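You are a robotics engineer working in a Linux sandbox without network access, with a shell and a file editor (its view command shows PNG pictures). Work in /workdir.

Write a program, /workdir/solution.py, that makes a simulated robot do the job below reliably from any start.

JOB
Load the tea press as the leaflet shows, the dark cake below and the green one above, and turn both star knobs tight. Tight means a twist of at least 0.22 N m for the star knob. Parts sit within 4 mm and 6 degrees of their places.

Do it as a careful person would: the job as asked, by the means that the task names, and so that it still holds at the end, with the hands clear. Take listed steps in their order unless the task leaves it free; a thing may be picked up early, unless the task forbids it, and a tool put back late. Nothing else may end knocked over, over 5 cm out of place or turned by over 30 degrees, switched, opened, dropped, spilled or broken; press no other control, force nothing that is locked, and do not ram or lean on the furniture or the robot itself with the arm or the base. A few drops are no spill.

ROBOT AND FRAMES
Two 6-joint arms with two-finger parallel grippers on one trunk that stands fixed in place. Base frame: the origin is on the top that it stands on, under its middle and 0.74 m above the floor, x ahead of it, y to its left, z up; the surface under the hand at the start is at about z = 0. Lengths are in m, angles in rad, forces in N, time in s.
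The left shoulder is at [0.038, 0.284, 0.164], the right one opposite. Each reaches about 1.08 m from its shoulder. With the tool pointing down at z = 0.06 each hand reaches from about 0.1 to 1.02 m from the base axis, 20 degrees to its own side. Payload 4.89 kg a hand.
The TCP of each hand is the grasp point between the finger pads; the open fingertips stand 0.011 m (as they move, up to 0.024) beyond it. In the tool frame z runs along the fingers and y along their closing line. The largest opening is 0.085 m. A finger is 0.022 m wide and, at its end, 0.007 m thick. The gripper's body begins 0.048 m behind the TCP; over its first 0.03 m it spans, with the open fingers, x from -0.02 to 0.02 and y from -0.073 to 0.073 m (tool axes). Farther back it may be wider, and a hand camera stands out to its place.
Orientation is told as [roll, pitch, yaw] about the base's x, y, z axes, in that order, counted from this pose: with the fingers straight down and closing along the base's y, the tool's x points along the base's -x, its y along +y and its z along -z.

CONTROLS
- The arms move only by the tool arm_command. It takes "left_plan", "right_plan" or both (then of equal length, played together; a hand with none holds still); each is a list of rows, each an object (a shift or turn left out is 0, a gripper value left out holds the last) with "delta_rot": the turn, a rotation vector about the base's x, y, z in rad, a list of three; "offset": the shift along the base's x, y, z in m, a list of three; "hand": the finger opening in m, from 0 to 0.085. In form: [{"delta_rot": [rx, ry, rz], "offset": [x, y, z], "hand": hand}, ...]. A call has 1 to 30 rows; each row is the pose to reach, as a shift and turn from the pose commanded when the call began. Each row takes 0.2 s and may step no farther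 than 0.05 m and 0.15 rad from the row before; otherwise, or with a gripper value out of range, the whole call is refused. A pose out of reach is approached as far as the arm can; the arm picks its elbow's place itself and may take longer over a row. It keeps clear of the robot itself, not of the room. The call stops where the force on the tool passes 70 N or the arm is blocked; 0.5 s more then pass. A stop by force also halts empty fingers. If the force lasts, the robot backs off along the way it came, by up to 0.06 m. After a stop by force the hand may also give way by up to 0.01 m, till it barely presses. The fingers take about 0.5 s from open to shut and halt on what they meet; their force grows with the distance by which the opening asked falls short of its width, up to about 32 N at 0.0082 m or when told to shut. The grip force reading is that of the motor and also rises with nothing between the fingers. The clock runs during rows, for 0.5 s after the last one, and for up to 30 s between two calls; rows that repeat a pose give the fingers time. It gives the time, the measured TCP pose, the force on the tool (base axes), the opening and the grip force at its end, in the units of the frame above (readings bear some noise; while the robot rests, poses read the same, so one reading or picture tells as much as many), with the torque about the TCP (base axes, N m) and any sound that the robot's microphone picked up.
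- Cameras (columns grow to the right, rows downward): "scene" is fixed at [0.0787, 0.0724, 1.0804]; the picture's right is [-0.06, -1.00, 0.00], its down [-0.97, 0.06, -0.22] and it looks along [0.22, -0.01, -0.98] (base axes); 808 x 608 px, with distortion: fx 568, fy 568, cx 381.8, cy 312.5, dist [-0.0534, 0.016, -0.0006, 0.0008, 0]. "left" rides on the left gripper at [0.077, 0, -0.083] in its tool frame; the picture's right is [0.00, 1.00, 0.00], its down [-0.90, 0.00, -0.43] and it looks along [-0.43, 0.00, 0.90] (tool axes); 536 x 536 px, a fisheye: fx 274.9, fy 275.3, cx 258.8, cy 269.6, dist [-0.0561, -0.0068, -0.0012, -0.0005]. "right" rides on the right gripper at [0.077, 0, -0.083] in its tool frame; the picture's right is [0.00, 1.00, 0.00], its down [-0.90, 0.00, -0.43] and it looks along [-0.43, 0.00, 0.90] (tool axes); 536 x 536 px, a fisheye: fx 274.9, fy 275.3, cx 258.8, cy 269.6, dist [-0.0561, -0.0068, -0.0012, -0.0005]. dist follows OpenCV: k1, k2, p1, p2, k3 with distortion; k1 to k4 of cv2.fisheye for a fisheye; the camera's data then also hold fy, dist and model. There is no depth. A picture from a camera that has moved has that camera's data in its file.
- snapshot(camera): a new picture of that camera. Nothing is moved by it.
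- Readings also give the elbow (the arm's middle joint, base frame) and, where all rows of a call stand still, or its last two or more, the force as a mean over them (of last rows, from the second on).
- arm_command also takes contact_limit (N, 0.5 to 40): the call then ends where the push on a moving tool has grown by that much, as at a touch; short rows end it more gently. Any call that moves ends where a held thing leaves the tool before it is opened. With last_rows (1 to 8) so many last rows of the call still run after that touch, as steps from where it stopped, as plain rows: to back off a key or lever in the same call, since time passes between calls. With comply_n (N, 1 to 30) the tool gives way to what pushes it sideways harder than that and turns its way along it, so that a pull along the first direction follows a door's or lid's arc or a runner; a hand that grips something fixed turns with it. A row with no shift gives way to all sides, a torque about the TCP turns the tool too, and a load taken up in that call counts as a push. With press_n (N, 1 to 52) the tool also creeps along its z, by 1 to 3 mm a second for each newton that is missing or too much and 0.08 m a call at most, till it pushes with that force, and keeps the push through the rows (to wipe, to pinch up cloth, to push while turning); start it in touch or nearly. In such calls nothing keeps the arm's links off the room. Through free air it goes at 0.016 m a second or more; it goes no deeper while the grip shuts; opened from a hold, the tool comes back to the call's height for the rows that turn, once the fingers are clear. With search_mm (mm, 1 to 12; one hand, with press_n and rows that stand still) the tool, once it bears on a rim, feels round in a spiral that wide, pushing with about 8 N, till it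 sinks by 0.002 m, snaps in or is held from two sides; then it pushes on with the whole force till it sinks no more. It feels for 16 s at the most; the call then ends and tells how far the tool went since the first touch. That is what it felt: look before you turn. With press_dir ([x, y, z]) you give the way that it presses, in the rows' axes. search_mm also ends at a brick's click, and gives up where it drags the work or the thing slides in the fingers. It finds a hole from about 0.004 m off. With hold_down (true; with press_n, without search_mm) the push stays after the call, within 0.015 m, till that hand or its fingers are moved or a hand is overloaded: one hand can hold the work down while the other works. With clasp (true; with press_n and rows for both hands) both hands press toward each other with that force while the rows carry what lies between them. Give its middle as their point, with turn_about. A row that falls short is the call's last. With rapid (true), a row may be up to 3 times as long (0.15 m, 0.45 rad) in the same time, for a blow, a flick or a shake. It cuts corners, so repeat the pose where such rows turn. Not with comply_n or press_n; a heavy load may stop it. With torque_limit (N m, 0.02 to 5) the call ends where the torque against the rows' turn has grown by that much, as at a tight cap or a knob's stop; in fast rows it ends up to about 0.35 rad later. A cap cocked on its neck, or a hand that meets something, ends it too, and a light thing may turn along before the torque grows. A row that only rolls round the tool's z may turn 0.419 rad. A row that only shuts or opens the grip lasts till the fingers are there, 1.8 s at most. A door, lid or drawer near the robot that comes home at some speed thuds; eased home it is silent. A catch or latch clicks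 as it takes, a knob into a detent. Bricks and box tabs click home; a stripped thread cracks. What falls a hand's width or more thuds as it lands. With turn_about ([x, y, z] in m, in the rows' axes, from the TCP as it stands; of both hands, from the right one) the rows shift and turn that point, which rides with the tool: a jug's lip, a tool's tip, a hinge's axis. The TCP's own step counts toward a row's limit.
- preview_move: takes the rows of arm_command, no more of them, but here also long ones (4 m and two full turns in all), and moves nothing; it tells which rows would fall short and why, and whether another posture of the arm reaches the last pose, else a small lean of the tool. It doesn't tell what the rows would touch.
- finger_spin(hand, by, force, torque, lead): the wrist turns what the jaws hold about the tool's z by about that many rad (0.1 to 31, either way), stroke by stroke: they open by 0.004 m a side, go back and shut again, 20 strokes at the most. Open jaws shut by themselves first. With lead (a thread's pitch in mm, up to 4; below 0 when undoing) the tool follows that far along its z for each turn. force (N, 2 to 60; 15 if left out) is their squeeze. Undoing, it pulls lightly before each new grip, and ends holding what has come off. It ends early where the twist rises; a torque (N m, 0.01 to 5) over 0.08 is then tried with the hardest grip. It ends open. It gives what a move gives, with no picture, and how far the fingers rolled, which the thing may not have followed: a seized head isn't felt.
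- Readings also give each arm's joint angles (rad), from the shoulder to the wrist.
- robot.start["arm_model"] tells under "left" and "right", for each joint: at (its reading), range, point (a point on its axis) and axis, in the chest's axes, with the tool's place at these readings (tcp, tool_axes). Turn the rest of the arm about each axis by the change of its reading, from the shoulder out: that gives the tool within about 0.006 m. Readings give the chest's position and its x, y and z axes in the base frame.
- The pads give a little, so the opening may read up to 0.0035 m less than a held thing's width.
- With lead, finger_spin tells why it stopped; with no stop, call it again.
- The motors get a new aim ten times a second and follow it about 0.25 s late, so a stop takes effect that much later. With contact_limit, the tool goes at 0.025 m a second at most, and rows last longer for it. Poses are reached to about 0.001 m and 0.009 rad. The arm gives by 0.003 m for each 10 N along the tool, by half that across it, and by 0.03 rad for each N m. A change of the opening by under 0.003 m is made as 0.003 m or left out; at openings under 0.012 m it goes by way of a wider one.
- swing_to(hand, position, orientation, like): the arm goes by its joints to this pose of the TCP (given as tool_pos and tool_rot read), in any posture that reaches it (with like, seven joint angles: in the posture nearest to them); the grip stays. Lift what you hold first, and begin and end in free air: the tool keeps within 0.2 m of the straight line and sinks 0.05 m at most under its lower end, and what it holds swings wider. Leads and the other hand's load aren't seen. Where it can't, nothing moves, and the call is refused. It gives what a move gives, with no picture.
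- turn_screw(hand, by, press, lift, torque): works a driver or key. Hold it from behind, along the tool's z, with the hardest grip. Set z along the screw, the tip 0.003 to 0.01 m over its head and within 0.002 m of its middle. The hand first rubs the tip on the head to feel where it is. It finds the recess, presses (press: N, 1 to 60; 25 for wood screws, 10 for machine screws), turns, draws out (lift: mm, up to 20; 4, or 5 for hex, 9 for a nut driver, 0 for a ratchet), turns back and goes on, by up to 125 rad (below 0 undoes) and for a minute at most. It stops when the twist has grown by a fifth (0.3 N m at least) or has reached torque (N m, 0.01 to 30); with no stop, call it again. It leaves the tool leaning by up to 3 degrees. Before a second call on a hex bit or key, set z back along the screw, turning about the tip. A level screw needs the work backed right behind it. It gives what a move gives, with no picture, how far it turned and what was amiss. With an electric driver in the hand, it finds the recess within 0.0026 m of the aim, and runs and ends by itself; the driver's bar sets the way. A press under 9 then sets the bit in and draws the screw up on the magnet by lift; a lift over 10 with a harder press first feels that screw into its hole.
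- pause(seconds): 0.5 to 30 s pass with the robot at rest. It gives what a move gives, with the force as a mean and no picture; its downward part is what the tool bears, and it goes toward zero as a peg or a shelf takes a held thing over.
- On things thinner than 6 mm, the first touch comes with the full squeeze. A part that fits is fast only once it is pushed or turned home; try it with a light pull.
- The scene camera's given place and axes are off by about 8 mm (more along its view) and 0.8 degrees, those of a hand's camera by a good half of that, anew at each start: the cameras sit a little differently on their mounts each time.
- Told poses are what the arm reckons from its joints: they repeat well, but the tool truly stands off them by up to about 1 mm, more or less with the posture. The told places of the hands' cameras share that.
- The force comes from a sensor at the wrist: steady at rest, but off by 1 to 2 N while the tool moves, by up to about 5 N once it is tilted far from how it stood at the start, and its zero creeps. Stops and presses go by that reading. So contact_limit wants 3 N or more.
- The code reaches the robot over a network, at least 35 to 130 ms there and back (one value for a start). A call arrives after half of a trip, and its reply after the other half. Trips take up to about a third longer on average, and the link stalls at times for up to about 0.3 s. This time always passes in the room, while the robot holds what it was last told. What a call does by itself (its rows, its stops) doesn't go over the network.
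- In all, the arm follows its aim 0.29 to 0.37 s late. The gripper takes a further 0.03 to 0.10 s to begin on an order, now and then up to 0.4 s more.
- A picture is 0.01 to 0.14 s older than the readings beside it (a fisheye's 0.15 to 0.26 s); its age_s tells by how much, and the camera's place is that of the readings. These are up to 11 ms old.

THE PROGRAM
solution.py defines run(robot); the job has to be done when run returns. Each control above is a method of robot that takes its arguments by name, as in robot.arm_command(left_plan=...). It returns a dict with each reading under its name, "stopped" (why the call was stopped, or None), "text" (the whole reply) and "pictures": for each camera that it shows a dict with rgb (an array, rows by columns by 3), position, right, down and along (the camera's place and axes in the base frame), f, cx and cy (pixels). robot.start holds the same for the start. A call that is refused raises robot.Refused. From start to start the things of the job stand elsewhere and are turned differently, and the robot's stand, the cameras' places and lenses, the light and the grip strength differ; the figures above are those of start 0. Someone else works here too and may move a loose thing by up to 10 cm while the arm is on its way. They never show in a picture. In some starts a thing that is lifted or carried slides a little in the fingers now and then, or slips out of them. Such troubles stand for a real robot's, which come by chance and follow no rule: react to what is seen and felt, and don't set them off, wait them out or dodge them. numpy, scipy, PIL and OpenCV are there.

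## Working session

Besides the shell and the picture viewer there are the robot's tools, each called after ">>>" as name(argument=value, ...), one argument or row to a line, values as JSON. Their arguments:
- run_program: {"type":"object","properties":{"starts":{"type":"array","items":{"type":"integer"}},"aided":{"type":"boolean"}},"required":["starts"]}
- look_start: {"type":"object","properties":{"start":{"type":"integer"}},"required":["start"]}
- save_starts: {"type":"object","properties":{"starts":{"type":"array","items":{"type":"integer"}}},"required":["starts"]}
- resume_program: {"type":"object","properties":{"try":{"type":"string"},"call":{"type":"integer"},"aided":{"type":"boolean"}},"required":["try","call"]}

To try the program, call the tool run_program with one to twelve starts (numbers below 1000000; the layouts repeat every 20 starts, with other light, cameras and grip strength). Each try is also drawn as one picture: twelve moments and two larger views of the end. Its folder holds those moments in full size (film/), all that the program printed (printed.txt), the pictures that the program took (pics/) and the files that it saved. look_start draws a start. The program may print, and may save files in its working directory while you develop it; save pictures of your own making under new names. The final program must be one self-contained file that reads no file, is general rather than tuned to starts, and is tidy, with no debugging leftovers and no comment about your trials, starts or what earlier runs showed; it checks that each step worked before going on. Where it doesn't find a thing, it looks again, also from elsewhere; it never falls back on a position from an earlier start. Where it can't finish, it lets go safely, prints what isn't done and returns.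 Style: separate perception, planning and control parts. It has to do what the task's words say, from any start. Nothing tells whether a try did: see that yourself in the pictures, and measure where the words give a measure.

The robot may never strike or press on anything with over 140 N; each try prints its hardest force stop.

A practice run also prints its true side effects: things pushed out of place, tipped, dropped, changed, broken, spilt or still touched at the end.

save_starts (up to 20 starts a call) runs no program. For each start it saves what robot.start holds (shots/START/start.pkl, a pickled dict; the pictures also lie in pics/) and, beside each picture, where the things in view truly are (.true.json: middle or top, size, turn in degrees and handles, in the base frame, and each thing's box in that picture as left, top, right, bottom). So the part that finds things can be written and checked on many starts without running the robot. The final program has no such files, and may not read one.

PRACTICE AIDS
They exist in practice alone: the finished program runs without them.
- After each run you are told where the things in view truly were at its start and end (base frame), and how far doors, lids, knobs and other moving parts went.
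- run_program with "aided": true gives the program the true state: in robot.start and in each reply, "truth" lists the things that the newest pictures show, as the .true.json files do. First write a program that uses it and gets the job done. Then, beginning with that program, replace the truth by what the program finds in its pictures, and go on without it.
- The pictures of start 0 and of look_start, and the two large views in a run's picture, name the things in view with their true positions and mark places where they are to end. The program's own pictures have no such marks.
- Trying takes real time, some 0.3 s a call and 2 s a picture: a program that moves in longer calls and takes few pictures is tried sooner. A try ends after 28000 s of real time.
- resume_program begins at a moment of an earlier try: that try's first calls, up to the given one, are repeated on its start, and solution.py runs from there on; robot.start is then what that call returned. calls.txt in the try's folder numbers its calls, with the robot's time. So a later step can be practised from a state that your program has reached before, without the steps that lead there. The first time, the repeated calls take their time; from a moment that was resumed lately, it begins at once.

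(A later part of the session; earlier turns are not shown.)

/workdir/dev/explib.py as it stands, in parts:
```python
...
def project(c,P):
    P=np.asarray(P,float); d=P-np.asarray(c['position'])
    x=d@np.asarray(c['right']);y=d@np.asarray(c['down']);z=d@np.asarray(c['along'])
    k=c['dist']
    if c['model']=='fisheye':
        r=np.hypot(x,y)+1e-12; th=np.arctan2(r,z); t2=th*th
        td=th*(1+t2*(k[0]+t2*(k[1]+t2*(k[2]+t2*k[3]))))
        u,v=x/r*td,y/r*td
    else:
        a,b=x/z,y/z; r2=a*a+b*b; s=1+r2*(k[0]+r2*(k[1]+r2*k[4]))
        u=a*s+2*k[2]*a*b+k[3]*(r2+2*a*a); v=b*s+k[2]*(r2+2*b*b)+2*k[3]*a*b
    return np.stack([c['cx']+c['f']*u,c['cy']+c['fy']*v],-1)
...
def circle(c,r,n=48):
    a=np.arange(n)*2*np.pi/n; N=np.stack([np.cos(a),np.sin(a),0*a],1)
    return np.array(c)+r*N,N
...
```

View /workdir/dev/a.png

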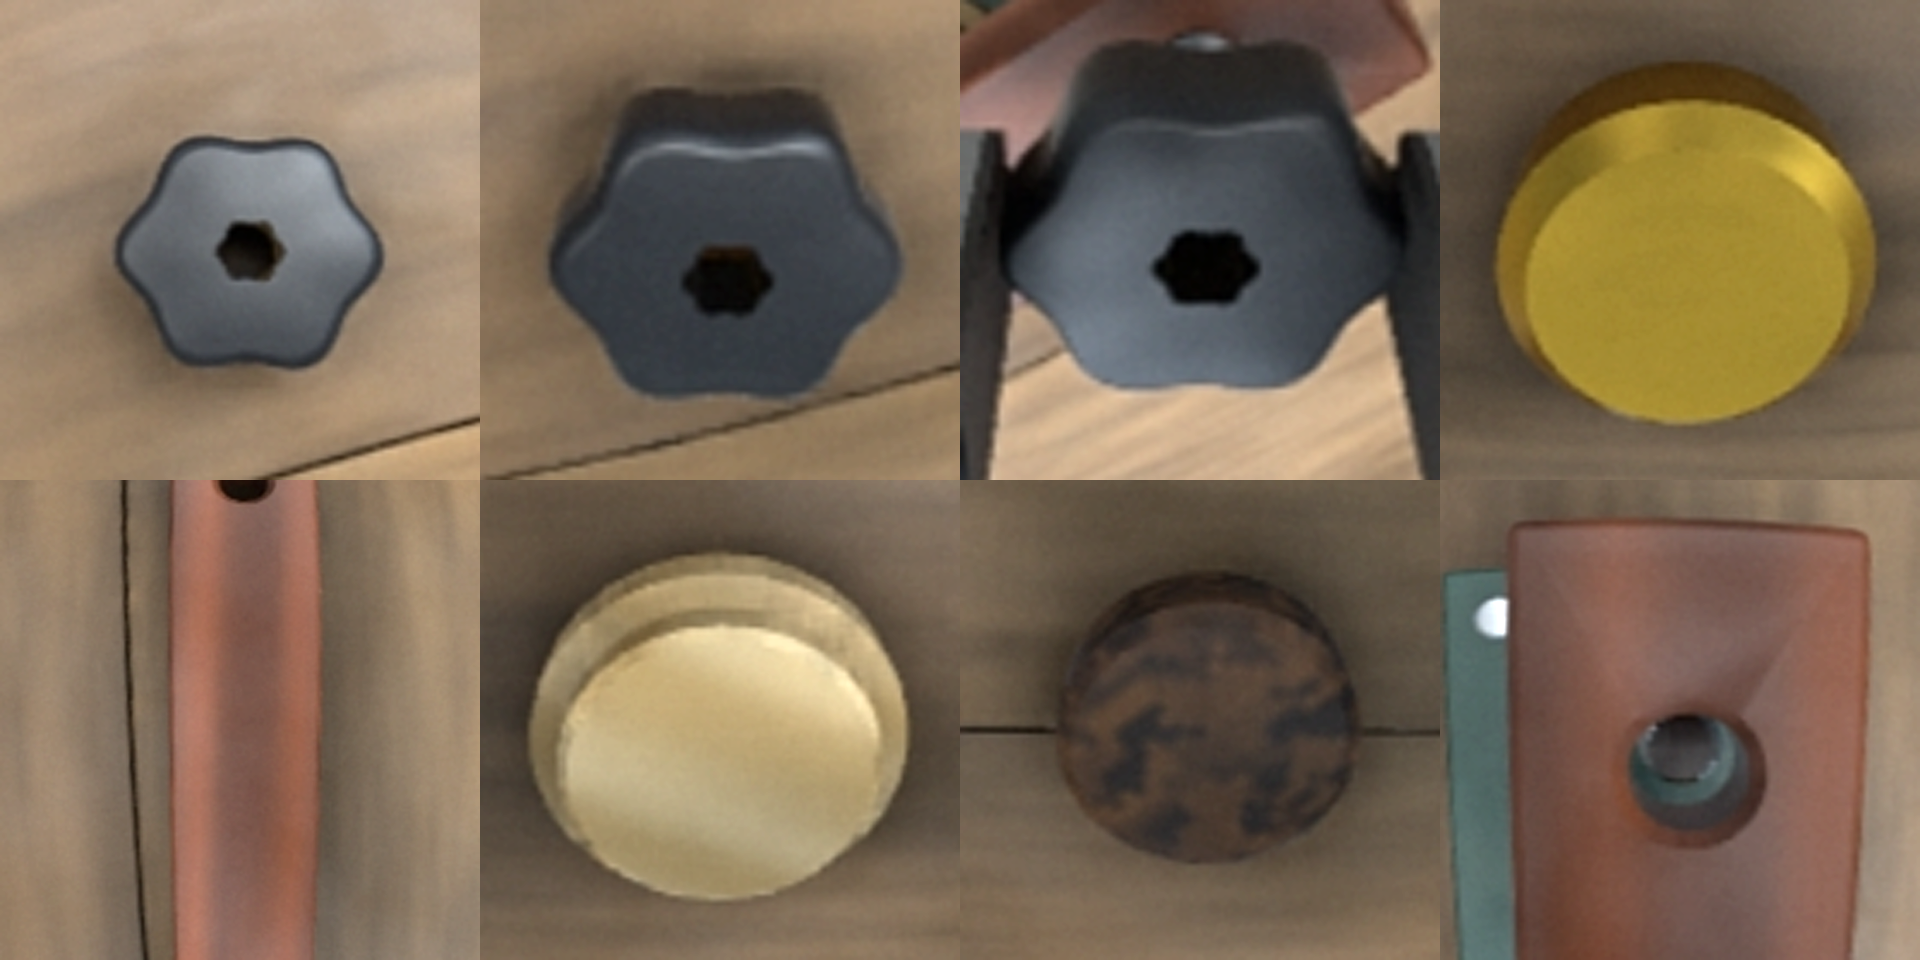

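```bash
mkdir -p /workdir/src; cd /workdir; cat > src/a_things.py <<'EOF'
"""Load the tea press as its leaflet shows and turn both star knobs tight.

The file has five parts: the things of the job, perception, planning, control,
and the job itself.  Lengths are in m, angles in rad, forces in N.

A pose is an array (x, y, z, yaw, pitch, spin): a turn about z, then about the
new y, then about the new z.  The pose of a part is that of the middle of its
foot.  In a hand's frame x points away from its camera, y along the closing
line and z up the gripper.
"""

import copy
from dataclasses import dataclass, field

import cv2
import numpy as np
from scipy.optimize import least_squares
from scipy.spatial.transform import Rotation

X, Y, Z, YAW, PITCH, SPIN = range(6)
UP = np.array([0.0, 0.0, 1.0])


class Failure(Exception):
    """A step of the job could not be done."""


def pose_of(x=0.0, y=0.0, z=0.0, yaw=0.0, pitch=0.0, spin=0.0):
    return np.array([x, y, z, yaw, pitch, spin], float)


def axes_of(poses):
    """The rotation matrix of a pose, or those of a stack of poses."""
    return Rotation.from_euler("ZYZ", np.asarray(poses)[..., 3:]).as_matrix()


def to_outer(poses, points):
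    """Points given in the frame of a pose (or of several), in the frame around it."""
    return points @ np.swapaxes(axes_of(poses), -1, -2) + np.asarray(poses)[..., None, :3]


def to_inner(pose, points):
    return (points - pose[:3]) @ axes_of(pose)


def heading(angle):
    return np.array([np.cos(angle), np.sin(angle)])


def wrap(angle, period=2 * np.pi):
    return (angle + period / 2) % period - period / 2


def gap(a, b):
    """The level distance between two places."""
    return float(np.hypot(a[0] - b[0], a[1] - b[1]))


# ---------------------------------------------------------------------------
# The things of the job
# ---------------------------------------------------------------------------

# An edge is a row (point, outward level normal, slope).  A camera sees it while
# it lies behind the edge by less than slope times its height above it.
TOP, FOOT = 1e3, 0.0


def round_edge(radius, z, slope=TOP, centre=(0.0, 0.0), count=48, wave=0.0):
    """A level circle; with a wave, a rosette of six lobes."""
    angle = np.arange(count) * 2 * np.pi / count
    reach = radius * (1 + wave * np.cos(6 * angle))
    normal = angle + np.arctan2(6 * radius * wave * np.sin(6 * angle), reach)
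    flat = np.zeros(count)
    return np.column_stack([reach[:, None] * heading(angle).T + centre, flat + z,
                            heading(normal).T, flat, flat + slope])


def box_edge(half_x, half_y, z, slope=TOP, counts=(20, 8)):
    """A level rectangle without its corners."""
    rows = []
    for side in (-1, 1):
        rows += [(t * half_x, side * half_y, z, 0, side, 0, slope)
                 for t in np.linspace(-0.9, 0.9, counts[0])]
        rows += [(side * half_x, t * half_y, z, side, 0, 0, slope)
                 for t in np.linspace(-0.8, 0.8, counts[1])]
    return np.array(rows, float)


@dataclass(frozen=True, eq=False)
class Kind:
    """What a part is like."""
    name: str
    length: float
    width: float        # across the jaws
    height: float
    tip: float          # how high above its foot the fingertips take it
    face: tuple         # inner and outer half width of its top face
    tint: tuple         # log brightness, redness and blueness against the table's
    blur: tuple         # how much these vary
    period: float       # the turn after which it looks the same; 0 if it is round
    edges: np.ndarray = field(repr=False)


ROD_OFFSET, ROD_RADIUS, ROD_TOP = 0.065, 0.005, 0.150
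PLATE_HALF, PLATE_TOP = (0.100, 0.055), 0.016
BOSS_RADIUS, BOSS_TOP = 0.0229, 0.024
SCREW_PLACE, SCREW_RADIUS, SCREW_TOP = (0.086, 0.040), 0.00515, 0.0192
PLATE_TINT, BOSS_TINT = (-0.1, -0.38, 0.18), (0.4, 0.04, -0.75)
THREAD_PITCH = 0.0015
LEAFLET_HALF, LEAFLET_TOP, LEAFLET_LEAN, LEAFLET_DEPTH = 0.21, 0.265, 0.15, 0.195

CAKE_EDGES = np.vstack([round_edge(0.0232, 0.017), round_edge(0.0232, 0.0, FOOT)])
RING = Kind("mould ring", 0.058, 0.058, 0.030, 0.010, (0.025, 0.029),
            (0.5, -0.15, 0.18), (0.35, 0.08, 0.09), 0.0,
            np.vstack([round_edge(0.029, 0.030), round_edge(0.025, 0.030)]))
DARK_CAKE = Kind("dark tea cake", 0.0465, 0.0465, 0.017, 0.010, (0.0, 0.021),
                 (-0.28, 0.03, 0.08), (0.17, 0.08, 0.07), 0.0, CAKE_EDGES)
GREEN_CAKE = Kind("green tea cake", 0.0465, 0.0465, 0.017, 0.010, (0.0, 0.021),
                  (0.05, -0.31, -0.20), (0.4, 0.12, 0.13), 0.0, CAKE_EDGES)
PLUNGER = Kind("plunger", 0.058, 0.058, 0.024, 0.009, (0.0, 0.0235),
               (0.62, -0.03, -0.10), (0.28, 0.08, 0.10), 0.0,
               np.vstack([round_edge(0.0235, 0.024), round_edge(0.029, 0.016, 0.7),
                          round_edge(0.029, 0.008, FOOT)]))
CAP = Kind("pressure cap", 0.058, 0.058, 0.022, 0.007, (0.0, 0.024),
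           (0.4, 0.0, -0.75), (0.6, 0.14, 0.28), 0.0,
           np.vstack([round_edge(0.024, 0.022), round_edge(0.029, 0.017, 1.0),
                      round_edge(0.029, 0.0, FOOT)]))
BAR = Kind("yoke bar", 0.180, 0.034, 0.018, 0.004, (0.0, 0.017),
           (0.0, 0.24, 0.05), (0.4, 0.13, 0.10), np.pi,
           np.vstack([box_edge(0.090, 0.017, 0.018), box_edge(0.090, 0.017, 0.0, FOOT)]
                     + [round_edge(0.0065, 0.018, centre=(side * ROD_OFFSET, 0), count=16)
                        for side in (-1, 1)]))
KNOB = Kind("star knob", 0.041, 0.040, 0.024, 0.011, (0.005, 0.018),
            (-0.4, -0.19, 0.23), (0.4, 0.09, 0.10), np.pi / 3,
            np.vstack([round_edge(0.0187, 0.0235, wave=0.09, count=60),
                       round_edge(0.0187, 0.011, FOOT, wave=0.09, count=60),
                       round_edge(0.0047, 0.024, wave=0.09, count=24)]))
KINDS = (RING, DARK_CAKE, GREEN_CAKE, PLUNGER, CAP, BAR, KNOB)


@dataclass(eq=False)
class Part:
    """A part as it was last seen."""
    kind: Kind
    pose: np.ndarray
    trust: float = 1.0


@dataclass(frozen=True)
class Layer:
    """A step of the leaflet: a part, and the heights of its foot as it goes in."""
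    kind: Kind
    entry: float        # where it begins to enter what lies below
    release: float      # where the hand can take it no lower
    seat: float         # where it ends


LAYERS = (
    Layer(RING, 0.024, 0.016, 0.016),
    Layer(DARK_CAKE, 0.046, 0.036, 0.024),
    Layer(PLUNGER, 0.046, 0.041, 0.041),
    Layer(RING, 0.065, 0.057, 0.057),
    Layer(GREEN_CAKE, 0.087, 0.077, 0.065),
    Layer(PLUNGER, 0.087, 0.082, 0.082),
    Layer(CAP, 0.106, 0.100, 0.100),
    Layer(BAR, ROD_TOP, 0.122, 0.122),
)
EOF
cat > src/b_perception.py <<'EOF'


# ---------------------------------------------------------------------------
# Perception
# ---------------------------------------------------------------------------

WORK_AREA = ((-0.10, 0.80), (-0.62, 0.62))


class View:
    """A picture together with the place of its camera."""

    def __init__(self, picture, correction=np.zeros(6), table=None):
        self.lens = picture
        self.rgb = np.asarray(picture["rgb"], np.float32)
        axes = np.array([picture[key] for key in ("right", "down", "along")], float).T
        self.told = np.array(picture["position"], float), Rotation.from_matrix(axes).as_matrix()
        self.correct(correction)
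        self.slopes = {}
        self.table = self.table_colour() if table is None else table

    def correct(self, correction):
        """Shift and turn the camera, in its own axes, off its told place."""
        position, axes = self.told
        self.position = position + axes @ correction[:3]
        self.axes = axes @ Rotation.from_rotvec(correction[3:]).as_matrix()

    def inside(self, position, axes):
        """The same view, told in another frame."""
        other = copy.copy(self)
        other.position, other.axes = (self.position - position) @ axes, axes.T @ self.axes
        return other

    def project(self, points):
        lens, k = self.lens, self.lens["dist"]
        x, y, z = np.moveaxis((points - self.position) @ self.axes, -1, 0)
        radius = np.hypot(x, y) + 1e-12
        angle = np.arctan2(radius, z)
        if lens["model"] == "fisheye":
            t = np.minimum(angle, 1.5) ** 2
            scale = angle * (1 + t * (k[0] + t * (k[1] + t * (k[2] + t * k[3])))) / radius
        else:
            tangent = np.tan(np.minimum(angle, 1.2))
            t = np.minimum(tangent, 1.2) ** 2
            scale = tangent * (1 + t * (k[0] + t * (k[1] + t * k[4]))) / radius
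        return np.stack([lens["cx"] + lens["f"] * x * scale,
                         lens["cy"] + lens["fy"] * y * scale], -1).astype(np.float32)

    def shows(self, points, border=2):
        pixels, size = self.project(points), np.array(self.rgb.shape[1::-1])
        return np.all((pixels > border) & (pixels < size - 1 - border), -1)

    def colours(self, points):
        return sample(self.rgb, self.project(points))

    def table_colour(self):
        """The commonest colour of the work area: the white balance of this camera."""
        grid = level_grid((0.05, 0.45), (-0.45, 0.45), 0.0, 0.01)
        colours = self.colours(grid)[self.shows(grid)]
        warm = colours[(colours[:, 0] > 1.15 * colours[:, 2]) & (colours[:, 0] > 30)]
        return np.median(warm if len(warm) > 100 else self.rgb.reshape(-1, 3), 0)

    def tints(self, points):
        """Log brightness, redness and blueness of points, against the table's."""
        red, green, blue = np.moveaxis(np.log((self.colours(points) + 3) / (self.table + 3)), -1, 0)
        return np.stack([(red + green + blue) / 3, red - green, blue - green], -1)

    def slope(self, blur):
        """The picture's colour gradient along its columns and its rows."""
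        if blur not in self.slopes:
            smooth = cv2.GaussianBlur(self.rgb, (0, 0), blur)
            self.slopes[blur] = [cv2.Sobel(smooth, -1, *order, scale=blur / 8)
                                 for order in ((1, 0), (0, 1))]
        return self.slopes[blur]


def sample(image, pixels):
    return cv2.remap(image, pixels[..., 0], pixels[..., 1], cv2.INTER_LINEAR)


def level_grid(x_range, y_range, z, step):
    x, y = np.meshgrid(np.arange(*x_range, step), np.arange(*y_range, step), indexing="ij")
    return np.stack([x, y, np.full_like(x, z)], -1)


def likeness(tints, tint, blur):
    return np.exp(-0.5 * np.sum(((tints - tint) / blur) ** 2, -1)).astype(np.float32)


def peaks(score, count, floor, spacing):
    """The indices of the best places of a map, no two of them close together."""
    score, found = score.copy(), []
    while len(found) < count and score.max() > floor:
        row, column = np.unravel_index(score.argmax(), score.shape)
        found.append((row, column))
        cv2.circle(score, (int(column), int(row)), spacing, floor, -1)
    return found


# -- Fitting a known outline to a picture

def edge_strength(view, points, tangents, blur):
    """How much more the picture changes across these edges than along them."""
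    pixels = view.project(points)
    along = view.project(points + 1e-3 * tangents) - pixels
    along /= np.linalg.norm(along, axis=-1, keepdims=True) + 1e-9
    by_column, by_row = (sample(slope, pixels) for slope in view.slope(blur))
    across = np.linalg.norm(by_column * along[..., 1:] - by_row * along[..., :1], axis=-1)
    length = np.linalg.norm(by_column * along[..., :1] + by_row * along[..., 1:], axis=-1)
    return np.maximum(across - length, 0)


def visible_edges(view, edges, pose):
    sight = to_inner(pose, view.position) - edges[:, :3]
    facing = np.sum(sight * edges[:, 3:6], 1) + edges[:, 6] * sight[:, 2] > 0
    return edges[facing & view.shows(to_outer(pose, edges[:, :3]))]


def outline_strength(view, edges, poses, blur):
    tangents = np.cross(UP, edges[:, 3:6]) @ np.swapaxes(axes_of(poses), -1, -2)
    return edge_strength(view, to_outer(poses, edges[:, :3]), tangents, blur)


def fit_outline(view, edges, start, spans):
    """The pose, within spans of start, at which the edges lie best on the picture's.

    Also returns the share of the edges that the picture then shows.
    """
    pose, spans = np.array(start, float), np.array(spans, float)
    count = {1: 21, 2: 15, 3: 11}.get(np.count_nonzero(spans), 7)
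    steps = np.stack(np.meshgrid(*[np.linspace(-1, 1, count) if span else [0.0] for span in spans]), -1)
    steps = steps.reshape(-1, 6)
    pixel = np.linalg.norm(view.position - pose[:3]) / view.lens["f"]
    while True:
        seen = visible_edges(view, edges, pose)
        if len(seen) < 0.25 * len(edges):
            return pose, 0.0
        step = 2 * spans[:3].max() / (count - 1) / pixel
        blur = next((blur for blur in (0.8, 1.3, 2.0, 3.0) if step < 1.4 * blur), 4.5)
        poses = pose + steps * spans
        pose = poses[np.log1p(outline_strength(view, seen, poses, blur) / 1.5).mean(1).argmax()]
        if step < 0.25:
            return pose, float(np.mean(outline_strength(view, seen, pose[None], 0.8) > 2.0))
        spans = spans * max(0.3, 3 / (count - 1))


# -- The press, which also serves to calibrate the hands' cameras

def find_press(views):
    """The rough pose of the empty press: a teal plate round a yellow boss."""
    step = 0.004
    grid = level_grid(*WORK_AREA, PLATE_TOP, step)
    patch = level_grid((-0.12, 0.122), (-0.12, 0.122), 0.0, step)
    radius = np.linalg.norm(patch, axis=-1)
    best = 0.1, None
    for view in views:
        tints = view.tints(grid)
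        teal = likeness(tints, PLATE_TINT, (0.6, 0.12, 0.14)) * view.shows(grid)
        yellow = average(likeness(tints, BOSS_TINT, (0.8, 0.15, 0.3)), radius < 0.02)
        for yaw in np.radians(np.arange(0, 180, 10)):
            beyond = np.max(np.abs(to_inner(pose_of(yaw=yaw), patch)[..., :2]) - PLATE_HALF, -1)
            plate = average(teal, (beyond < 0) & (radius > 0.026))
            score = (plate - average(teal, (beyond > 0) & (beyond < 0.015))) * np.sqrt(yellow.clip(0))
            if score.max() > best[0]:
                best = score.max(), pose_of(*grid.reshape(-1, 3)[score.argmax(), :2], yaw=yaw)
    return best[1]


def average(image, mask):
    return cv2.filter2D(image.astype(np.float32), -1, mask.astype(np.float32) / mask.sum(),
                        borderType=cv2.BORDER_CONSTANT)


def press_edges(camera):
    """The edges of the empty press as seen from camera, each with the change of colour across it."""
    plate = box_edge(*PLATE_HALF, PLATE_TOP, counts=(24, 14))
    plate[np.sum((camera - plate[:, :3]) * plate[:, 3:6], 1) > 0, 2] = 0.0
    groups = [(plate, (-1.0, 0.5, 0.5)), (round_edge(BOSS_RADIUS, BOSS_TOP, count=64), (0.5, 0.5, -0.3))]
    groups += [(round_edge(SCREW_RADIUS, SCREW_TOP, centre=np.multiply(SCREW_PLACE, corner), count=16),
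                (0.4, 0.3, 0.3)) for corner in ((1, 1), (1, -1), (-1, 1), (-1, -1))]
    return np.vstack([np.column_stack([edges[:, :6], np.tile(change, (len(edges), 1))])
                      for edges, change in groups])


def nearest_edges(view, edges, pose, reach):
    """Where the picture shows each edge within reach pixels, and the edge's normal there."""
    pixels = view.project(to_outer(pose, edges[:, :3]))
    along = view.project(to_outer(pose, edges[:, :3] + 1e-3 * np.cross(UP, edges[:, 3:6]))) - pixels
    normals = along[:, ::-1] * (-1, 1) / np.linalg.norm(along, axis=1, keepdims=True)
    shifts = np.arange(-reach, reach + 0.01, 0.1)
    probes = (pixels[:, None] + shifts[:, None] * normals[:, None]).astype(np.float32)
    change = -sum(np.sum(sample(slope, probes) * edges[:, None, 6:], -1) * normals[:, axis, None]
                  for axis, slope in enumerate(view.slope(0.8)))
    smooth = cv2.GaussianBlur(change, (0, 0), 5.0, sigmaY=0.01)
    return pixels + shifts[smooth.argmax(1), None] * normals, normals


def calibrate(views, press):
    """Fit the pose of the press and the mounting error of the camera that took the views.

    Also returns the median misfit in pixels.
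    """
    free = [X, Y, YAW]
    press, guess = press.copy(), np.r_[press[free], np.zeros(6)]
    models = [press_edges(to_inner(press, view.position)) for view in views]

    def adopt(values):
        press[free] = values[:3]
        for view in views:
            view.correct(values[3:])

    def misfit(values):
        adopt(values)
        rows = [np.sum((view.project(to_outer(press, edges[:, :3]), float) - pixels) * normals, 1)
                for view, edges, (pixels, normals) in zip(views, models, found)]
        return np.concatenate(rows + [values[3:6] / 0.01, values[6:] / 0.02])

    for reach in (18, 12, 7, 4, 2, 2):
        adopt(guess)
        found = [nearest_edges(view, edges, press, reach) for view, edges in zip(views, models)]
        guess = least_squares(misfit, guess, loss="cauchy", f_scale=reach / 5, x_scale=1e-3, max_nfev=12).x
    error = float(np.median(np.abs(misfit(guess))))
    return press, guess[3:], error


# -- The leaflet on its stand

def find_leaflet(views):
    """The pose of the leaflet: the middle of its foot line, with x pointing behind it."""
    rim = np.array([(a, b) for a in np.linspace(-1, 1, 9) for b in (0, 1)]
                   + [(a, b) for a in (-1, 1) for b in np.linspace(0.1, 0.9, 6)])
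    size = np.array([[0, LEAFLET_HALF, 0], [LEAFLET_LEAN, 0, LEAFLET_TOP]])
    inward = np.where(np.abs(rim - (0, 0.5)) == (1, 0.5), np.sign((0, 0.5) - rim), 0)
    inward = inward @ (size / np.linalg.norm(size, axis=1, keepdims=True))
    papers = []
    for view in views:
        tints = np.log((view.rgb + 3) / (view.table + 3))
        papers.append(((tints.min(-1) > 0.3) & (tints[..., 2] > tints[..., 0])).astype(np.float32))
    pose, spans = pose_of(0.5), np.array([0.3, 0.4, 0, 0.6, 0, 0])
    for count, margin in ((21, 0.025), (9, 0.012), (9, 0.006), (9, 0.004)):
        axes = [np.linspace(-span, span, count) if span else [0.0] for span in spans]
        poses = pose + np.stack(np.meshgrid(*axes), -1).reshape(-1, 6)
        score = 0
        for view, paper in zip(views, papers):
            inner, outer = (sample(paper, view.project(to_outer(poses, rim @ size + side * margin * inward)))
                            for side in (1, -1))
            score = score + np.mean(inner * (1 - outer), 1)
        pose, spans = poses[score.argmax()], spans * 3 / (count - 1)
    return pose if score.max() > 0.4 else None


# -- Loose parts

def face_masks(kind, yaw, step):
    """The top face of a part on a small map, and what lies round it."""
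    half = step * np.ceil((kind.length / 2 + 0.02) / step)
    patch = to_inner(pose_of(yaw=yaw), level_grid((-half, half + step / 2), (-half, half + step / 2), 0.0, step))
    if kind.length > 2 * kind.width:
        off = np.maximum(np.abs(patch[..., 0]) - (kind.length - kind.width) / 2, np.abs(patch[..., 1]))
    else:
        off = np.linalg.norm(patch, axis=-1)
    inner, outer = kind.face
    around = (off > kind.width / 2 + 0.008) & (off < kind.width / 2 + 0.018)
    return (off >= inner) & (off <= outer), around | (off < inner - 0.005)


def spot_parts(view, area, floor):
    """Places whose colour and size suit a part that stands at the height floor."""
    step, level = 0.002, floor + 0.02
    grid = level_grid(*area, level, step)
    sight = grid - view.position
    valid = view.shows(grid) & (np.hypot(sight[..., 0], sight[..., 1]) < -1.6 * sight[..., 2])
    tints = view.tints(grid).astype(np.float32)
    table = valid * likeness(tints, (0, 0, 0), (0.5, 0.08, 0.08))
    shade = [cv2.GaussianBlur(cv2.resize(image, None, fx=0.25, fy=0.25, interpolation=cv2.INTER_AREA), (0, 0), 5)
             for image in (table * tints[..., 0], table + 1e-3)]
    tints[..., 0] -= cv2.resize(shade[0] / shade[1], tints.shape[1::-1])
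    for kind in KINDS:
        smooth = tints if kind is RING else cv2.GaussianBlur(tints, (0, 0), 1.5)
        like = likeness(smooth, kind.tint, kind.blur) * valid
        yaws = np.radians(np.arange(0, 180, 7.5)) if kind is BAR else [0.0]
        scores = np.array([average(like, face) - average(like, around)
                           for face, around in (face_masks(kind, yaw, step) for yaw in yaws)])
        for cell in peaks(scores.max(0), 5, 0.15, int(0.6 * kind.length / step)):
            top = view.position + sight[cell] * (floor + kind.height - view.position[2]) / sight[cell][2]
            yield kind, pose_of(top[0], top[1], floor, yaws[scores[:, cell[0], cell[1]].argmax()])


def colour_match(view, kind, pose):
    """How well the top face of a part at this pose has the colour of its kind."""
    points = level_grid((-kind.length / 2, kind.length / 2), (-kind.width / 2, kind.width / 2), kind.height, 0.002)
    off = np.abs(points[..., 1]) if kind is BAR else np.hypot(points[..., 0], points[..., 1])
    points = points[(off > kind.face[0] + 0.001) & (off < kind.face[1] - 0.001)]
    tint = np.median(view.tints(to_outer(pose, points)[None])[0], 0)
    return float(likeness(tint, kind.tint, np.multiply(kind.blur, (1.5, 1.0, 1.0))))


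def fit_part(view, kind, start, reach):
    """The part of this kind that stands upright within reach of start, with the trust in it."""
    turn = {BAR: 0.1, KNOB: np.pi / 6}.get(kind, 0.0)
    pose, support = fit_outline(view, kind.edges, start, pose_of(reach, reach, yaw=turn))
    return Part(kind, pose, support * colour_match(view, kind, pose) ** 0.3)


def find_parts(view, area=WORK_AREA, floor=0.0):
    """All that looks like a part, the most trusted first."""
    parts = [fit_part(view, kind, pose, 0.012) for kind, pose in spot_parts(view, area, floor)]
    return sorted(parts, key=lambda part: -part.trust)
EOF
sed -i 's/    def project(self, points):/    def project(self, points, precision=np.float32):/; s/lens\["cy"\] + lens\["fy"\] \* y \* scale\], -1).astype(np.float32)/lens["cy"] + lens["fy"] * y * scale], -1).astype(precision)/' src/b_perception.py
cat > dev/t2.py <<'EOF'
import pickle,json,time,sys
exec(open('src/a_things.py').read()); exec(open('src/b_perception.py').read())
np.set_printoptions(precision=2,suppress=True,linewidth=200)
cal={}
for s in range(20,30):
    out=pickle.load(open(f'runs/004_start{s}/out.pkl','rb'))
    T=json.load(open(f'shots/{s-20}/pics/000_scene.true.json'))['things']
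    V=[View(o['pictures'][c]) for t,c,o in out if t=='survey' and c!='scene']
    t0=time.time(); p=find_press(V); t1=time.time(); L=find_leaflet(V); t2=time.time()
    tl=[t for t in out[2][2]['truth']+out[0][2]['truth'] if t['name']=='leaflet'][0]
    print(s,'press',p[[0,1,3]]*[1e3,1e3,57.3],'leaflet',None if L is None else (to_inner(L,np.array(tl['centre']))*1e3,np.degrees(L[3])-tl['yaw']-90),round(t1-t0,1),round(t2-t1,1))
    for side in ('left','right'):
        t0=time.time();q,c,e=calibrate([View(o['pictures'][cc]) for t,cc,o in out if cc==side and t=='cal'],p)
        cal[s,side]=q,c
        print('    ',side[0],q[[0,1,3]]*[1e3,1e3,57.3],c*1e3,round(e,2),round(time.time()-t0,1))
pickle.dump(cal,open('dev/cal2.pkl','wb'))
EOF
python3 dev/t2.py
```

```text
20 press [316.    56.    90.01] leaflet (array([ 97.89,  -3.26, 133.  ]), np.float64(0.1776392538458964)) 0.3 0.2
     l [314.42  49.13  89.62] [-3.66 -0.45 -7.23 -2.13  2.04  1.61] 0.2 0.2
     r [314.43  50.04  89.5 ] [ 0.83  5.7   6.89 -8.63  1.06  0.13] 0.1 0.2Traceback (most recent call last):
  File "/workdir/dev/t2.py", line 10, in <module>
    tl=[t for t in out[2][2]['truth']+out[0][2]['truth'] if t['name']=='leaflet'][0]
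       ~~~~~~~~~~~~~~~~~~~~~~~~~~~~~~~~~~~~~~~~~~~~~~~~~~~~~~~~~~~~~~~~~~~~~~~~~~^^^
IndexError: list index out of range
```

```bash
cd /workdir; sed -i "s/for t in out\[2\]\[2\]\['truth'\]+out\[0\]\[2\]\['truth'\] if/for t in T+sum([o['truth'] for _,_,o in out],[]) if/" dev/t2.py; python3 dev/t2.py
```

```text
20 press [316.    56.    90.01] leaflet (array([ 97.89,  -3.26, 133.  ]), np.float64(0.1776392538458964)) 0.4 0.2
     l [314.42  49.13  89.62] [-3.66 -0.45 -7.23 -2.13  2.04  1.61] 0.2 0.2
     r [314.43  50.04  89.5 ] [ 0.83  5.7   6.89 -8.63  1.06  0.13] 0.1 0.2
21 press [316.   104.    90.01] leaflet (array([ 91.87,   1.5 , 133.  ]), np.float64(0.2354402457508371)) 0.4 0.2
     l [314.78  99.83  90.02] [-1.36  1.89 -3.57  4.4   0.86  1.62] 0.2 0.2
     r [314.58 101.15  89.95] [ 1.71 -2.01 -8.35  0.96  0.52 -0.75] 0.2 0.2
22 press [368.    64.    90.01] leaflet (array([ 88.85, -14.1 , 133.  ]), np.float64(1.3647649801897757)) 0.3 0.2
     l [364.35  50.22  90.18] [0.39 0.26 1.19 4.88 9.95 1.73] 0.2 0.2
     r [365.58  50.73  90.01] [-6.4  -1.56 -0.73 -1.24 -2.97 -1.1 ] 0.2 0.2
23 press [168.     4.    90.01] leaflet (array([ 94.21,   3.93, 133.  ]), np.float64(-0.26404974276444193)) 0.3 0.2
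     l [163.4   -0.17  89.88] [  3.77  -0.09 -11.59 -10.28   3.21   0.69] 0.2 0.2
     r [164.44   0.94  89.3 ] [ 1.38 -3.08 -4.42 -3.43  4.79  7.93] 0.2 0.2
24 press [316.    44.    90.01] leaflet (array([ 87.73,  -1.58, 133.  ]), np.float64(0.3581946038141126)) 0.4 0.2
     l [314.17  49.45  89.67] [ 1.47 -2.14  4.63  3.28  4.61  0.91] 0.2 0.2
     r [314.59  51.47  90.05] [ 0.39 -2.81 -1.42  4.31  4.76  0.91] 0.2 0.2
25 press [316.   104.    90.01] leaflet (array([ 93.05,  -5.78, 133.  ]), np.float64(-0.6580062178455535)) 0.4 0.2
     l [315.52  99.49  89.99] [-3.74  2.35 -1.21  2.36  5.66  2.79] 0.2 0.2
     r [314.45  99.86  89.76] [-2.29  2.28  4.28  5.8  -9.14 -0.04] 0.2 0.2
26 press [368.    48.    90.01] leaflet (array([ 93.58,  -1.86, 133.  ]), np.float64(0.3625748547312213)) 0.4 0.2
     l [365.78  49.7   90.74] [ 1.42  0.52 -4.2  -1.99  6.47  0.95] 0.2 0.2
     r [365.13  49.18  90.15] [-0.28  2.41 -3.6  -2.74  2.43  4.68] 0.2 0.2
27 press [368.   -52.    90.01] leaflet (array([ 93.4 ,   1.18, 133.  ]), np.float64(1.27616436581269)) 0.4 0.2
     l [366.34 -49.96  89.82] [6.83 3.89 1.24 2.99 5.93 1.28] 0.2 0.2
     r [364.93 -50.66  90.  ] [ 3.36 -1.88 -1.68 -3.19 -2.93 -2.77] 0.2 0.2
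28 press [360.   -56.    90.01] leaflet (array([ 98.45,  -4.72, 133.  ]), np.float64(0.5958249750235041)) 0.4 0.2
     l [365.27 -50.42  89.87] [ -2.03   0.51 -11.    -4.51   1.33   0.6 ] 0.2 0.2
     r [364.72 -50.04  89.85] [ 4.21  5.72 -2.27 -0.84  0.03 -1.06] 0.2 0.2
29 press [368.    44.    90.01] leaflet None 0.3 0.2
     l [364.45  50.15  90.08] [ 4.94  0.24  0.21 10.21  3.51  0.54] 0.2 0.2
     r [364.55  50.79  89.77] [-0.3  -1.05  0.04 -7.17 -4.11 -2.17] 0.2 0.2
```

```bash
cd /workdir; cat > dev/t3.py <<'EOF'
import pickle,json,time,sys
exec(open('src/a_things.py').read()); exec(open('src/b_perception.py').read())
np.set_printoptions(precision=2,suppress=True,linewidth=200)
cal=pickle.load(open('dev/cal2.pkl','rb'))
good={};bad={}
for s in range(20,30):
    out=pickle.load(open(f'runs/004_start{s}/out.pkl','rb'))
    T={}
    for t in json.load(open(f'shots/{s-20}/pics/000_scene.true.json'))['things']+sum([o['truth'] for _,_,o in out],[]): T[t['name'],round(t['centre'][0],2),round(t['centre'][1],2)]=t
    T=list(T.values())
    for side in ('left','right'):
        pics=[o['pictures'][c] for t,c,o in out if c==side][:2]
        for i,pic in enumerate(pics):
            v=View(pic,cal[s,side][1]); t0=time.time(); P=find_parts(v); dt=time.time()-t0
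            hit=set()
            for p in P:
                m=[k for k,t in enumerate(T) if t['name']==p.kind.name and gap(t['centre'],p.pose)<0.015]
                if m: good.setdefault(p.kind.name,[]).append((p.trust,gap(T[m[0]]['centre'],p.pose)*1e3)); hit.add(m[0])
                else:
                    near=[t['name'] for t in T if gap(t['centre'],p.pose)<0.04]
                    bad.setdefault(p.kind.name,[]).append((round(p.trust,2),s,side[0],i,p.pose[:2].round(3).tolist(),near,round(gap(p.pose,cal[s,side][0]),2)))
            for k,t in enumerate(T):
                c=np.array(t['centre']); d=c-v.position
                if k not in hit and t['name']!='leaflet' and v.shows(c,25) and np.hypot(*d[:2])<-1.2*d[2] and v.project(c)[1]<330: print('miss',s,side,i,t['name'],c,v.project(c))
print(dt)
for n in good:
    a=np.array(good[n]); print(n,len(a),'trust',np.percentile(a[:,0],[0,10,50]),'err',np.percentile(a[:,1],[50,90,100]))
    b=sorted([x for x in bad.get(n,[]) if x[-1]>0.03],reverse=True); print('   bad',len(b),b[:5])
EOF
python3 dev/t3.py
```

```text
miss 22 left 0 mould ring [0.48 0.16 0.01] [172.52 283.34]
miss 22 left 1 dark tea cake [0.3  0.37 0.01] [452.96 180.53]
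miss 22 left 1 mould ring [0.48 0.16 0.01] [331.88 274.27]
miss 22 right 1 dark tea cake [0.3  0.37 0.01] [457.97 180.88]
miss 22 right 1 mould ring [0.48 0.16 0.01] [338.61 273.58]
miss 24 left 0 dark tea cake [0.04 0.21 0.01] [197.37  25.22]
1.5913176536560059
mould ring 77 trust [0.66 0.84 0.93] err [1.46 4.54 7.39]
   bad 123 [(0.84, 27, 'r', 0, [0.71, 0.062], ['leaflet'], 0.36), (0.84, 25, 'r', 0, [0.687, 0.105], [], 0.37), (0.84, 25, 'l', 0, [0.683, -0.097], [], 0.42), (0.77, 26, 'l', 1, [0.75, -0.06], [], 0.4), (0.77, 24, 'l', 1, [0.623, -0.033], [], 0.32)]
plunger 77 trust [0.76 0.91 0.96] err [2.   4.66 7.03]
   bad 11 [(0.82, 24, 'l', 1, [0.739, 0.093], [], 0.43), (0.79, 20, 'r', 1, [0.747, 0.117], [], 0.44), (0.78, 22, 'r', 1, [0.781, 0.049], [], 0.42), (0.77, 28, 'r', 1, [0.778, -0.249], [], 0.46), (0.77, 24, 'r', 1, [0.74, 0.099], [], 0.43)]
green tea cake 51 trust [0.35 0.65 0.89] err [ 2.23  9.05 14.45]
   bad 35 [(0.87, 25, 'r', 1, [0.74, 0.103], [], 0.43), (0.87, 20, 'r', 1, [0.745, 0.268], [], 0.48), (0.86, 20, 'r', 1, [0.745, 0.268], [], 0.48), (0.85, 28, 'l', 1, [0.8, -0.101], [], 0.44), (0.85, 24, 'r', 1, [0.772, 0.246], [], 0.5)]
yoke bar 39 trust [0.77 0.8  0.92] err [1.27 2.78 3.11]
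   bad 71 [(0.46, 27, 'l', 0, [0.25, 0.02], [], 0.14), (0.42, 22, 'r', 0, [0.109, 0.158], [], 0.28), (0.4, 24, 'r', 0, [0.126, 0.016], [], 0.19), (0.38, 20, 'r', 0, [0.187, -0.029], [], 0.15), (0.37, 28, 'l', 0, [0.442, 0.103], [], 0.17)]
pressure cap 38 trust [0.58 0.74 0.95] err [1.7  4.03 7.76]
   bad 14 [(0.74, 28, 'r', 0, [0.762, -0.286], [], 0.46), (0.72, 20, 'r', 1, [0.774, -0.031], [], 0.47), (0.71, 24, 'l', 1, [0.719, -0.054], [], 0.42), (0.7, 29, 'l', 1, [0.793, -0.152], [], 0.47), (0.7, 22, 'l', 1, [0.795, -0.101], [], 0.46)]
star knob 72 trust [0.59 0.82 0.9 ] err [1.59 4.54 7.18]
   bad 128 [(0.65, 25, 'r', 1, [0.117, -0.379], [], 0.52), (0.6, 25, 'r', 1, [0.093, -0.357], [], 0.51), (0.6, 21, 'r', 1, [0.073, -0.345], [], 0.51), (0.58, 20, 'r', 1, [0.088, -0.34], [], 0.45), (0.57, 26, 'r', 1, [0.12, -0.371], [], 0.49)]
dark tea cake 33 trust [0.48 0.61 0.81] err [ 2.    4.05 14.99]
   bad 167 [(0.88, 23, 'r', 1, [0.059, -0.197], ['mould ring'], 0.22), (0.85, 20, 'r', 0, [0.284, -0.133], ['mould ring'], 0.19), (0.85, 20, 'l', 1, [0.283, -0.146], ['mould ring'], 0.2), (0.81, 26, 'r', 1, [0.209, 0.06], ['mould ring'], 0.16), (0.81, 26, 'l', 0, [0.213, 0.05], ['mould ring'], 0.15)]
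```

```bash
cd /workdir; python3 - <<'EOF'
s=open('src/b_perception.py').read()
a=s.index('def fit_outline'); b=s.index('# -- The press, which')
s=s[:a]+'''def fit_outline(view, edges, start, spans):
    """The pose, about within spans of start, at which the edges lie best on the picture's.

    Each round draws new poses like the best of the round before.  Also returns
    the share of the edges that the picture shows in the end.
    """
    chance = np.random.default_rng(0)
    free = np.count_nonzero(spans)
    count, kept = 12 * free ** 2, 4 * free
    pose = np.array(start, float)
    poses = pose + chance.uniform(-1, 1, (6 * count, 6)) * spans
    pixel = np.linalg.norm(view.position - pose[:3]) / view.lens["f"]
    spread = np.max(spans[:3]) / pixel / 4
    for _ in range(5 * free):
        seen = visible_edges(view, edges, pose)
        if len(seen) < 0.25 * len(edges):
            return pose, 0.0
        blur = next((blur for blur in (0.8, 1.3, 2.0) if spread < 1.2 * blur), 3.0)
        poses[0] = pose
        score = np.log1p(outline_strength(view, seen, poses, blur) / 1.5).mean(1)
        best = poses[np.argsort(-score)[:kept]]
        pose = best[0]
        pixels = view.project(to_outer(best, seen[:, :3]))
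        spread = np.median(np.linalg.norm(pixels - pixels[0], axis=-1))
        if spread < 0.1:
            break
        poses = pose + chance.normal(size=(count, kept)) @ (best - pose) / np.sqrt(kept)
    return pose, float(np.mean(outline_strength(view, seen, pose[None], 0.8) > 2.0))


'''+s[b:]
s+='''

def fit_held_part(view, kind, expected):
    """The pose of a held part in the hand's frame, which is also the frame of the view."""
    turn = {BAR: 0.01, KNOB: 0.2}.get(kind, 0.0)
    fits = [fit_outline(view, kind.edges, expected, pose_of(reach, 0.001, reach, pitch=lean, spin=turn))
            for reach, lean in ((0.002, 0.04), (0.009, 0.25))]
    pose, support = fits[fits[1][1] > fits[0][1] + 0.05]
    return Part(kind, pose, support * colour_match(view, kind, pose) ** 0.3)
'''
open('src/b_perception.py','w').write(s)
EOF
cat > dev/t4.py <<'EOF'
import pickle,json,time,sys
exec(open('src/a_things.py').read()); exec(open('src/b_perception.py').read())
np.set_printoptions(precision=2,suppress=True,linewidth=200)
def tip(w): return 0.011+np.sqrt(0.0571**2-(0.0376-(0.085-w)/2)**2)-0.043
def draw(v,p,h=80,k=3):
    c=v.project(to_outer(p.pose,np.array([[0,0,p.kind.height/2]])))[0].astype(int).clip(h,535-h)
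    im=cv2.resize(v.rgb[c[1]-h:c[1]+h,c[0]-h:c[0]+h,::-1]*1.3,None,fx=k,fy=k,interpolation=cv2.INTER_CUBIC).clip(0,255).astype(np.uint8)
    for u in v.project(to_outer(p.pose,visible_edges(v,p.kind.edges,p.pose)[:,:3])): cv2.circle(im,tuple(np.round((u-c+h+.5)*k-.5).astype(int).tolist()),1,(255,0,255),-1)
    return im
if __name__=='__main__':
  ims=[]
  for run in ('008_start19','005_start11'):
    out=pickle.load(open(f'runs/{run}/out.pkl','rb'))
    V=[View(o['pictures'][c]) for t,c,o in out if t=='cal']; table=V[0].table
    press,corr,e=calibrate(V,find_press(V[:1])); print(press,corr*1e3,e)
    for n,(t,c,o) in enumerate(out[:26] if '005' in run else out):
        st,_,name=t.partition(' ')
        if st in('cal','stack'): continue
        kind=[k for k in KINDS if name in k.name][0]
        v=View(o['pictures'][c],corr,table); a=o['arm']; hp=np.array(a['right_tool_pos']); R=Rotation.from_euler('xyz',a['right_tool_rot']).as_matrix()
        t0=time.time()
        if st in('over','pre'):
            tr=min([u for u in o['truth'] if u['name']==kind.name],key=lambda u:gap(u['centre'],hp if st=='pre' else v.position))
            p=fit_part(v,kind,pose_of(tr['centre'][0]+0.005,tr['centre'][1]-0.004,0,np.radians(tr['yaw'])+0.03),0.012)
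            q,sup=fit_outline(v,kind.edges,p.pose,pose_of(.003,.003,.004))
            print(t,(p.pose[:2]-tr['centre'][:2])*1e3,round(np.degrees(p.pose[3])-tr['yaw'],1),round(p.trust,2),'free z',q[2].round(4),round(time.time()-t0,2))
            yaw=p.pose[3]-a['right_tool_rot'][2]
        else:
            v=v.inside(hp,R); gz=kind.tip+tip({KNOB:0.037,DARK_CAKE:.047,GREEN_CAKE:.047}.get(kind,kind.width))
            p=fit_held_part(v,kind,pose_of(z=-gz,spin=yaw if kind.period else 0))
            print('    ',t,(p.pose[:3]+[0,0,gz])*1e3,np.degrees(p.pose[4:]),round(p.trust,2),round(time.time()-t0,2))
        if st in('pre','carry') and '008' in run and (n<22 or n>34): ims.append(draw(v,p))
  ims=ims[:12] if len(ims)<16 else ims
  while len(ims)%4: ims.append(ims[0]*0)
  cv2.imwrite('dev/a.png',np.vstack([np.hstack(ims[i:i+4]) for i in range(0,len(ims),4)]))
EOF
python3 dev/t4.py
```

```text
[ 0.37 -0.05  0.    1.57  0.    0.  ] [-5.54 -1.41  3.55 -2.53 -5.62 -2.22] 0.19289207257816274
over mould ring [0.4  1.39] 1.7 0.86 free z 0.0011 0.08
pre mould ring [0.76 0.57] 1.7 0.7 free z 0.001 0.05
     grip mould ring [ 1.44 -0.1  -0.55] [-1.39  0.  ] 0.74 0.08
     carry mould ring [ 1.34 -0.48 -0.54] [-1.17  0.  ] 0.65 0.11
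     near mould ring [ 1.59 -0.43 -0.68] [-1.47  0.  ] 0.67 0.12
over dark tea cake [-0.11  0.2 ] 1.7 0.86 free z 0.0006 0.07
pre dark tea cake [-0.52 -0.14] 1.7 0.33 free z -0.0001 0.04
     grip dark tea cake [ 1.73  0.11 -2.34] [-3.16  0.  ] 0.25 0.1
     carry dark tea cake [ 5.67 -0.89 -4.44] [-26.02   0.  ] 0.4 0.08
     near dark tea cake [-2.88 -0.78  1.12] [2.07 0.  ] 0.3 0.08
over plunger [ 0.25 -0.1 ] 1.7 0.89 free z -0.0007 0.04
pre plunger [ 0.78 -0.01] 1.7 0.79 free z 0.0013 0.05
     grip plunger [ 1.39 -0.03 -0.4 ] [-2.73  0.  ] 0.55 0.1
     carry plunger [ 0.98 -0.89  0.66] [-3.06  0.  ] 0.58 0.09
     near plunger [ 1.15  0.08 -0.74] [-2.  0.] 0.46 0.15
over mould ring [0.51 0.34] 1.7 0.88 free z 0.0005 0.04
pre mould ring [0.74 0.19] 1.7 0.77 free z 0.0011 0.04
     grip mould ring [ 1.17  0.13 -0.25] [-1.69  0.  ] 0.7 0.1
     carry mould ring [ 0.51 -0.33 -0.22] [-1.  0.] 0.61 0.09
     near mould ring [ 0.86 -0.09  0.05] [-1.2  0. ] 0.63 0.1
over green tea cake [1.24 0.44] 1.7 0.8 free z -0.0044 0.04
pre green tea cake [-0.4  -0.46] 1.7 0.82 free z -0.0002 0.04
     grip green tea cake [ 4.14  1.2  -4.91] [-5.58  0.  ] 0.74 0.07
     carry green tea cake [ 2.33 -0.25 -2.43] [3.82 0.  ] 0.67 0.09
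     near green tea cake [-3.34 -0.5   1.99] [-18.03   0.  ] 0.76 0.09
over plunger [0.53 1.03] 1.7 0.87 free z 0.0002 0.04
pre plunger [-0.05  0.38] 1.7 0.86 free z -0.0002 0.04
     grip plunger [2.77 0.4  0.26] [-2.91  0.  ] 0.67 0.08
     carry plunger [ 2.5  -0.59 -0.12] [-2.4  0. ] 0.54 0.09
     near plunger [ 2.79 -0.32 -0.45] [-2.7  0. ] 0.54 0.1
over pressure cap [0.66 0.45] 1.7 0.98 free z 0.0014 0.05
pre pressure cap [1.49 0.19] 1.7 0.87 free z 0.0014 0.04
     grip pressure cap [0.74 0.11 1.55] [-0.41  0.  ] 0.87 0.08
     carry pressure cap [ 0.86 -0.4   1.19] [-0.08  0.  ] 0.79 0.1
     near pressure cap [ 0.92 -0.67  1.08] [-0.37  0.  ] 0.82 0.1
over yoke bar [0.32 0.5 ] 0.1 0.88 free z -0.0011 0.05
pre yoke bar [0.67 0.9 ] 0.1 0.88 free z -0.0004 0.06
     grip yoke bar [ 1.44  0.02 -1.55] [  -1.61 -180.12] 0.83 0.13
     carry yoke bar [ 1.98 -0.73 -0.33] [  -0.06 -179.98] 0.83 0.12
     near yoke bar [ 1.87 -0.79  0.12] [   0.1 -180. ] 0.84 0.12
over knob [0.84 0.07] 148.7 0.96 free z 0.0051 0.07
pre knob [1.33 0.23] 29.3 0.85 free z 0.0005 0.05
     grip knob [ 0.43  0.28 -0.51] [  0.55 149.91] 0.75 0.15
     carry knob [-1.58 -1.05  0.26] [  2.41 148.91] 0.84 0.16
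     near knob [-1.04 -0.97 -0.04] [  1.66 149.49] 0.82 0.14
[ 0.37 -0.05  0.    1.58  0.    0.  ] [ 5.44  6.65 -3.01 -0.16  1.47 -2.1 ] 0.19708158175885532
over mould ring [0.43 0.06] 1.7 0.97 free z 0.0006 0.04
pre mould ring [0.69 0.13] 1.7 0.82 free z 0.0007 0.04
     grip mould ring [ 2.22  0.41 -0.02] [-2.25  0.  ] 0.86 0.08
     carry mould ring [ 1.97 -0.04 -0.54] [-1.5  0. ] 0.69 0.08
     near mould ring [ 1.72  0.03 -0.11] [-1.46  0.  ] 0.63 0.08
over dark tea cake [-1.05  0.27] 1.7 0.84 free z 0.0006 0.03
pre dark tea cake [0.27 1.76] 1.7 0.39 free z -0.002 0.03
     grip dark tea cake [ 0.41  0.62 -0.55] [-0.89  0.  ] 0.28 0.06
     carry dark tea cake [ 5.39  0.19 -3.39] [-22.89   0.  ] 0.25 0.07
     near dark tea cake [-1.39  0.21  3.29] [-21.27   0.  ] 0.26 0.07
over plunger [0.09 0.34] 1.7 0.86 free z 0.0 0.04
pre plunger [0.17 0.53] 1.7 0.7 free z 0.0013 0.04
     grip plunger [ 1.13  0.49 -0.25] [-2.29  0.  ] 0.55 0.08
     carry plunger [ 1.88 -0.05 -0.83] [-3.13  0.  ] 0.51 0.08
     near plunger [ 1.66 -0.06 -0.96] [-3.15  0.  ] 0.47 0.09
over mould ring [ 0.66 -0.15] 1.7 0.97 free z 0.0007 0.03
pre mould ring [0.95 0.35] 1.7 0.79 free z 0.0006 0.04
     grip mould ring [1.83 0.23 0.05] [-0.72  0.  ] 0.76 0.09
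     carry mould ring [2.45 0.06 0.13] [-1.41  0.  ] 0.71 0.09
```

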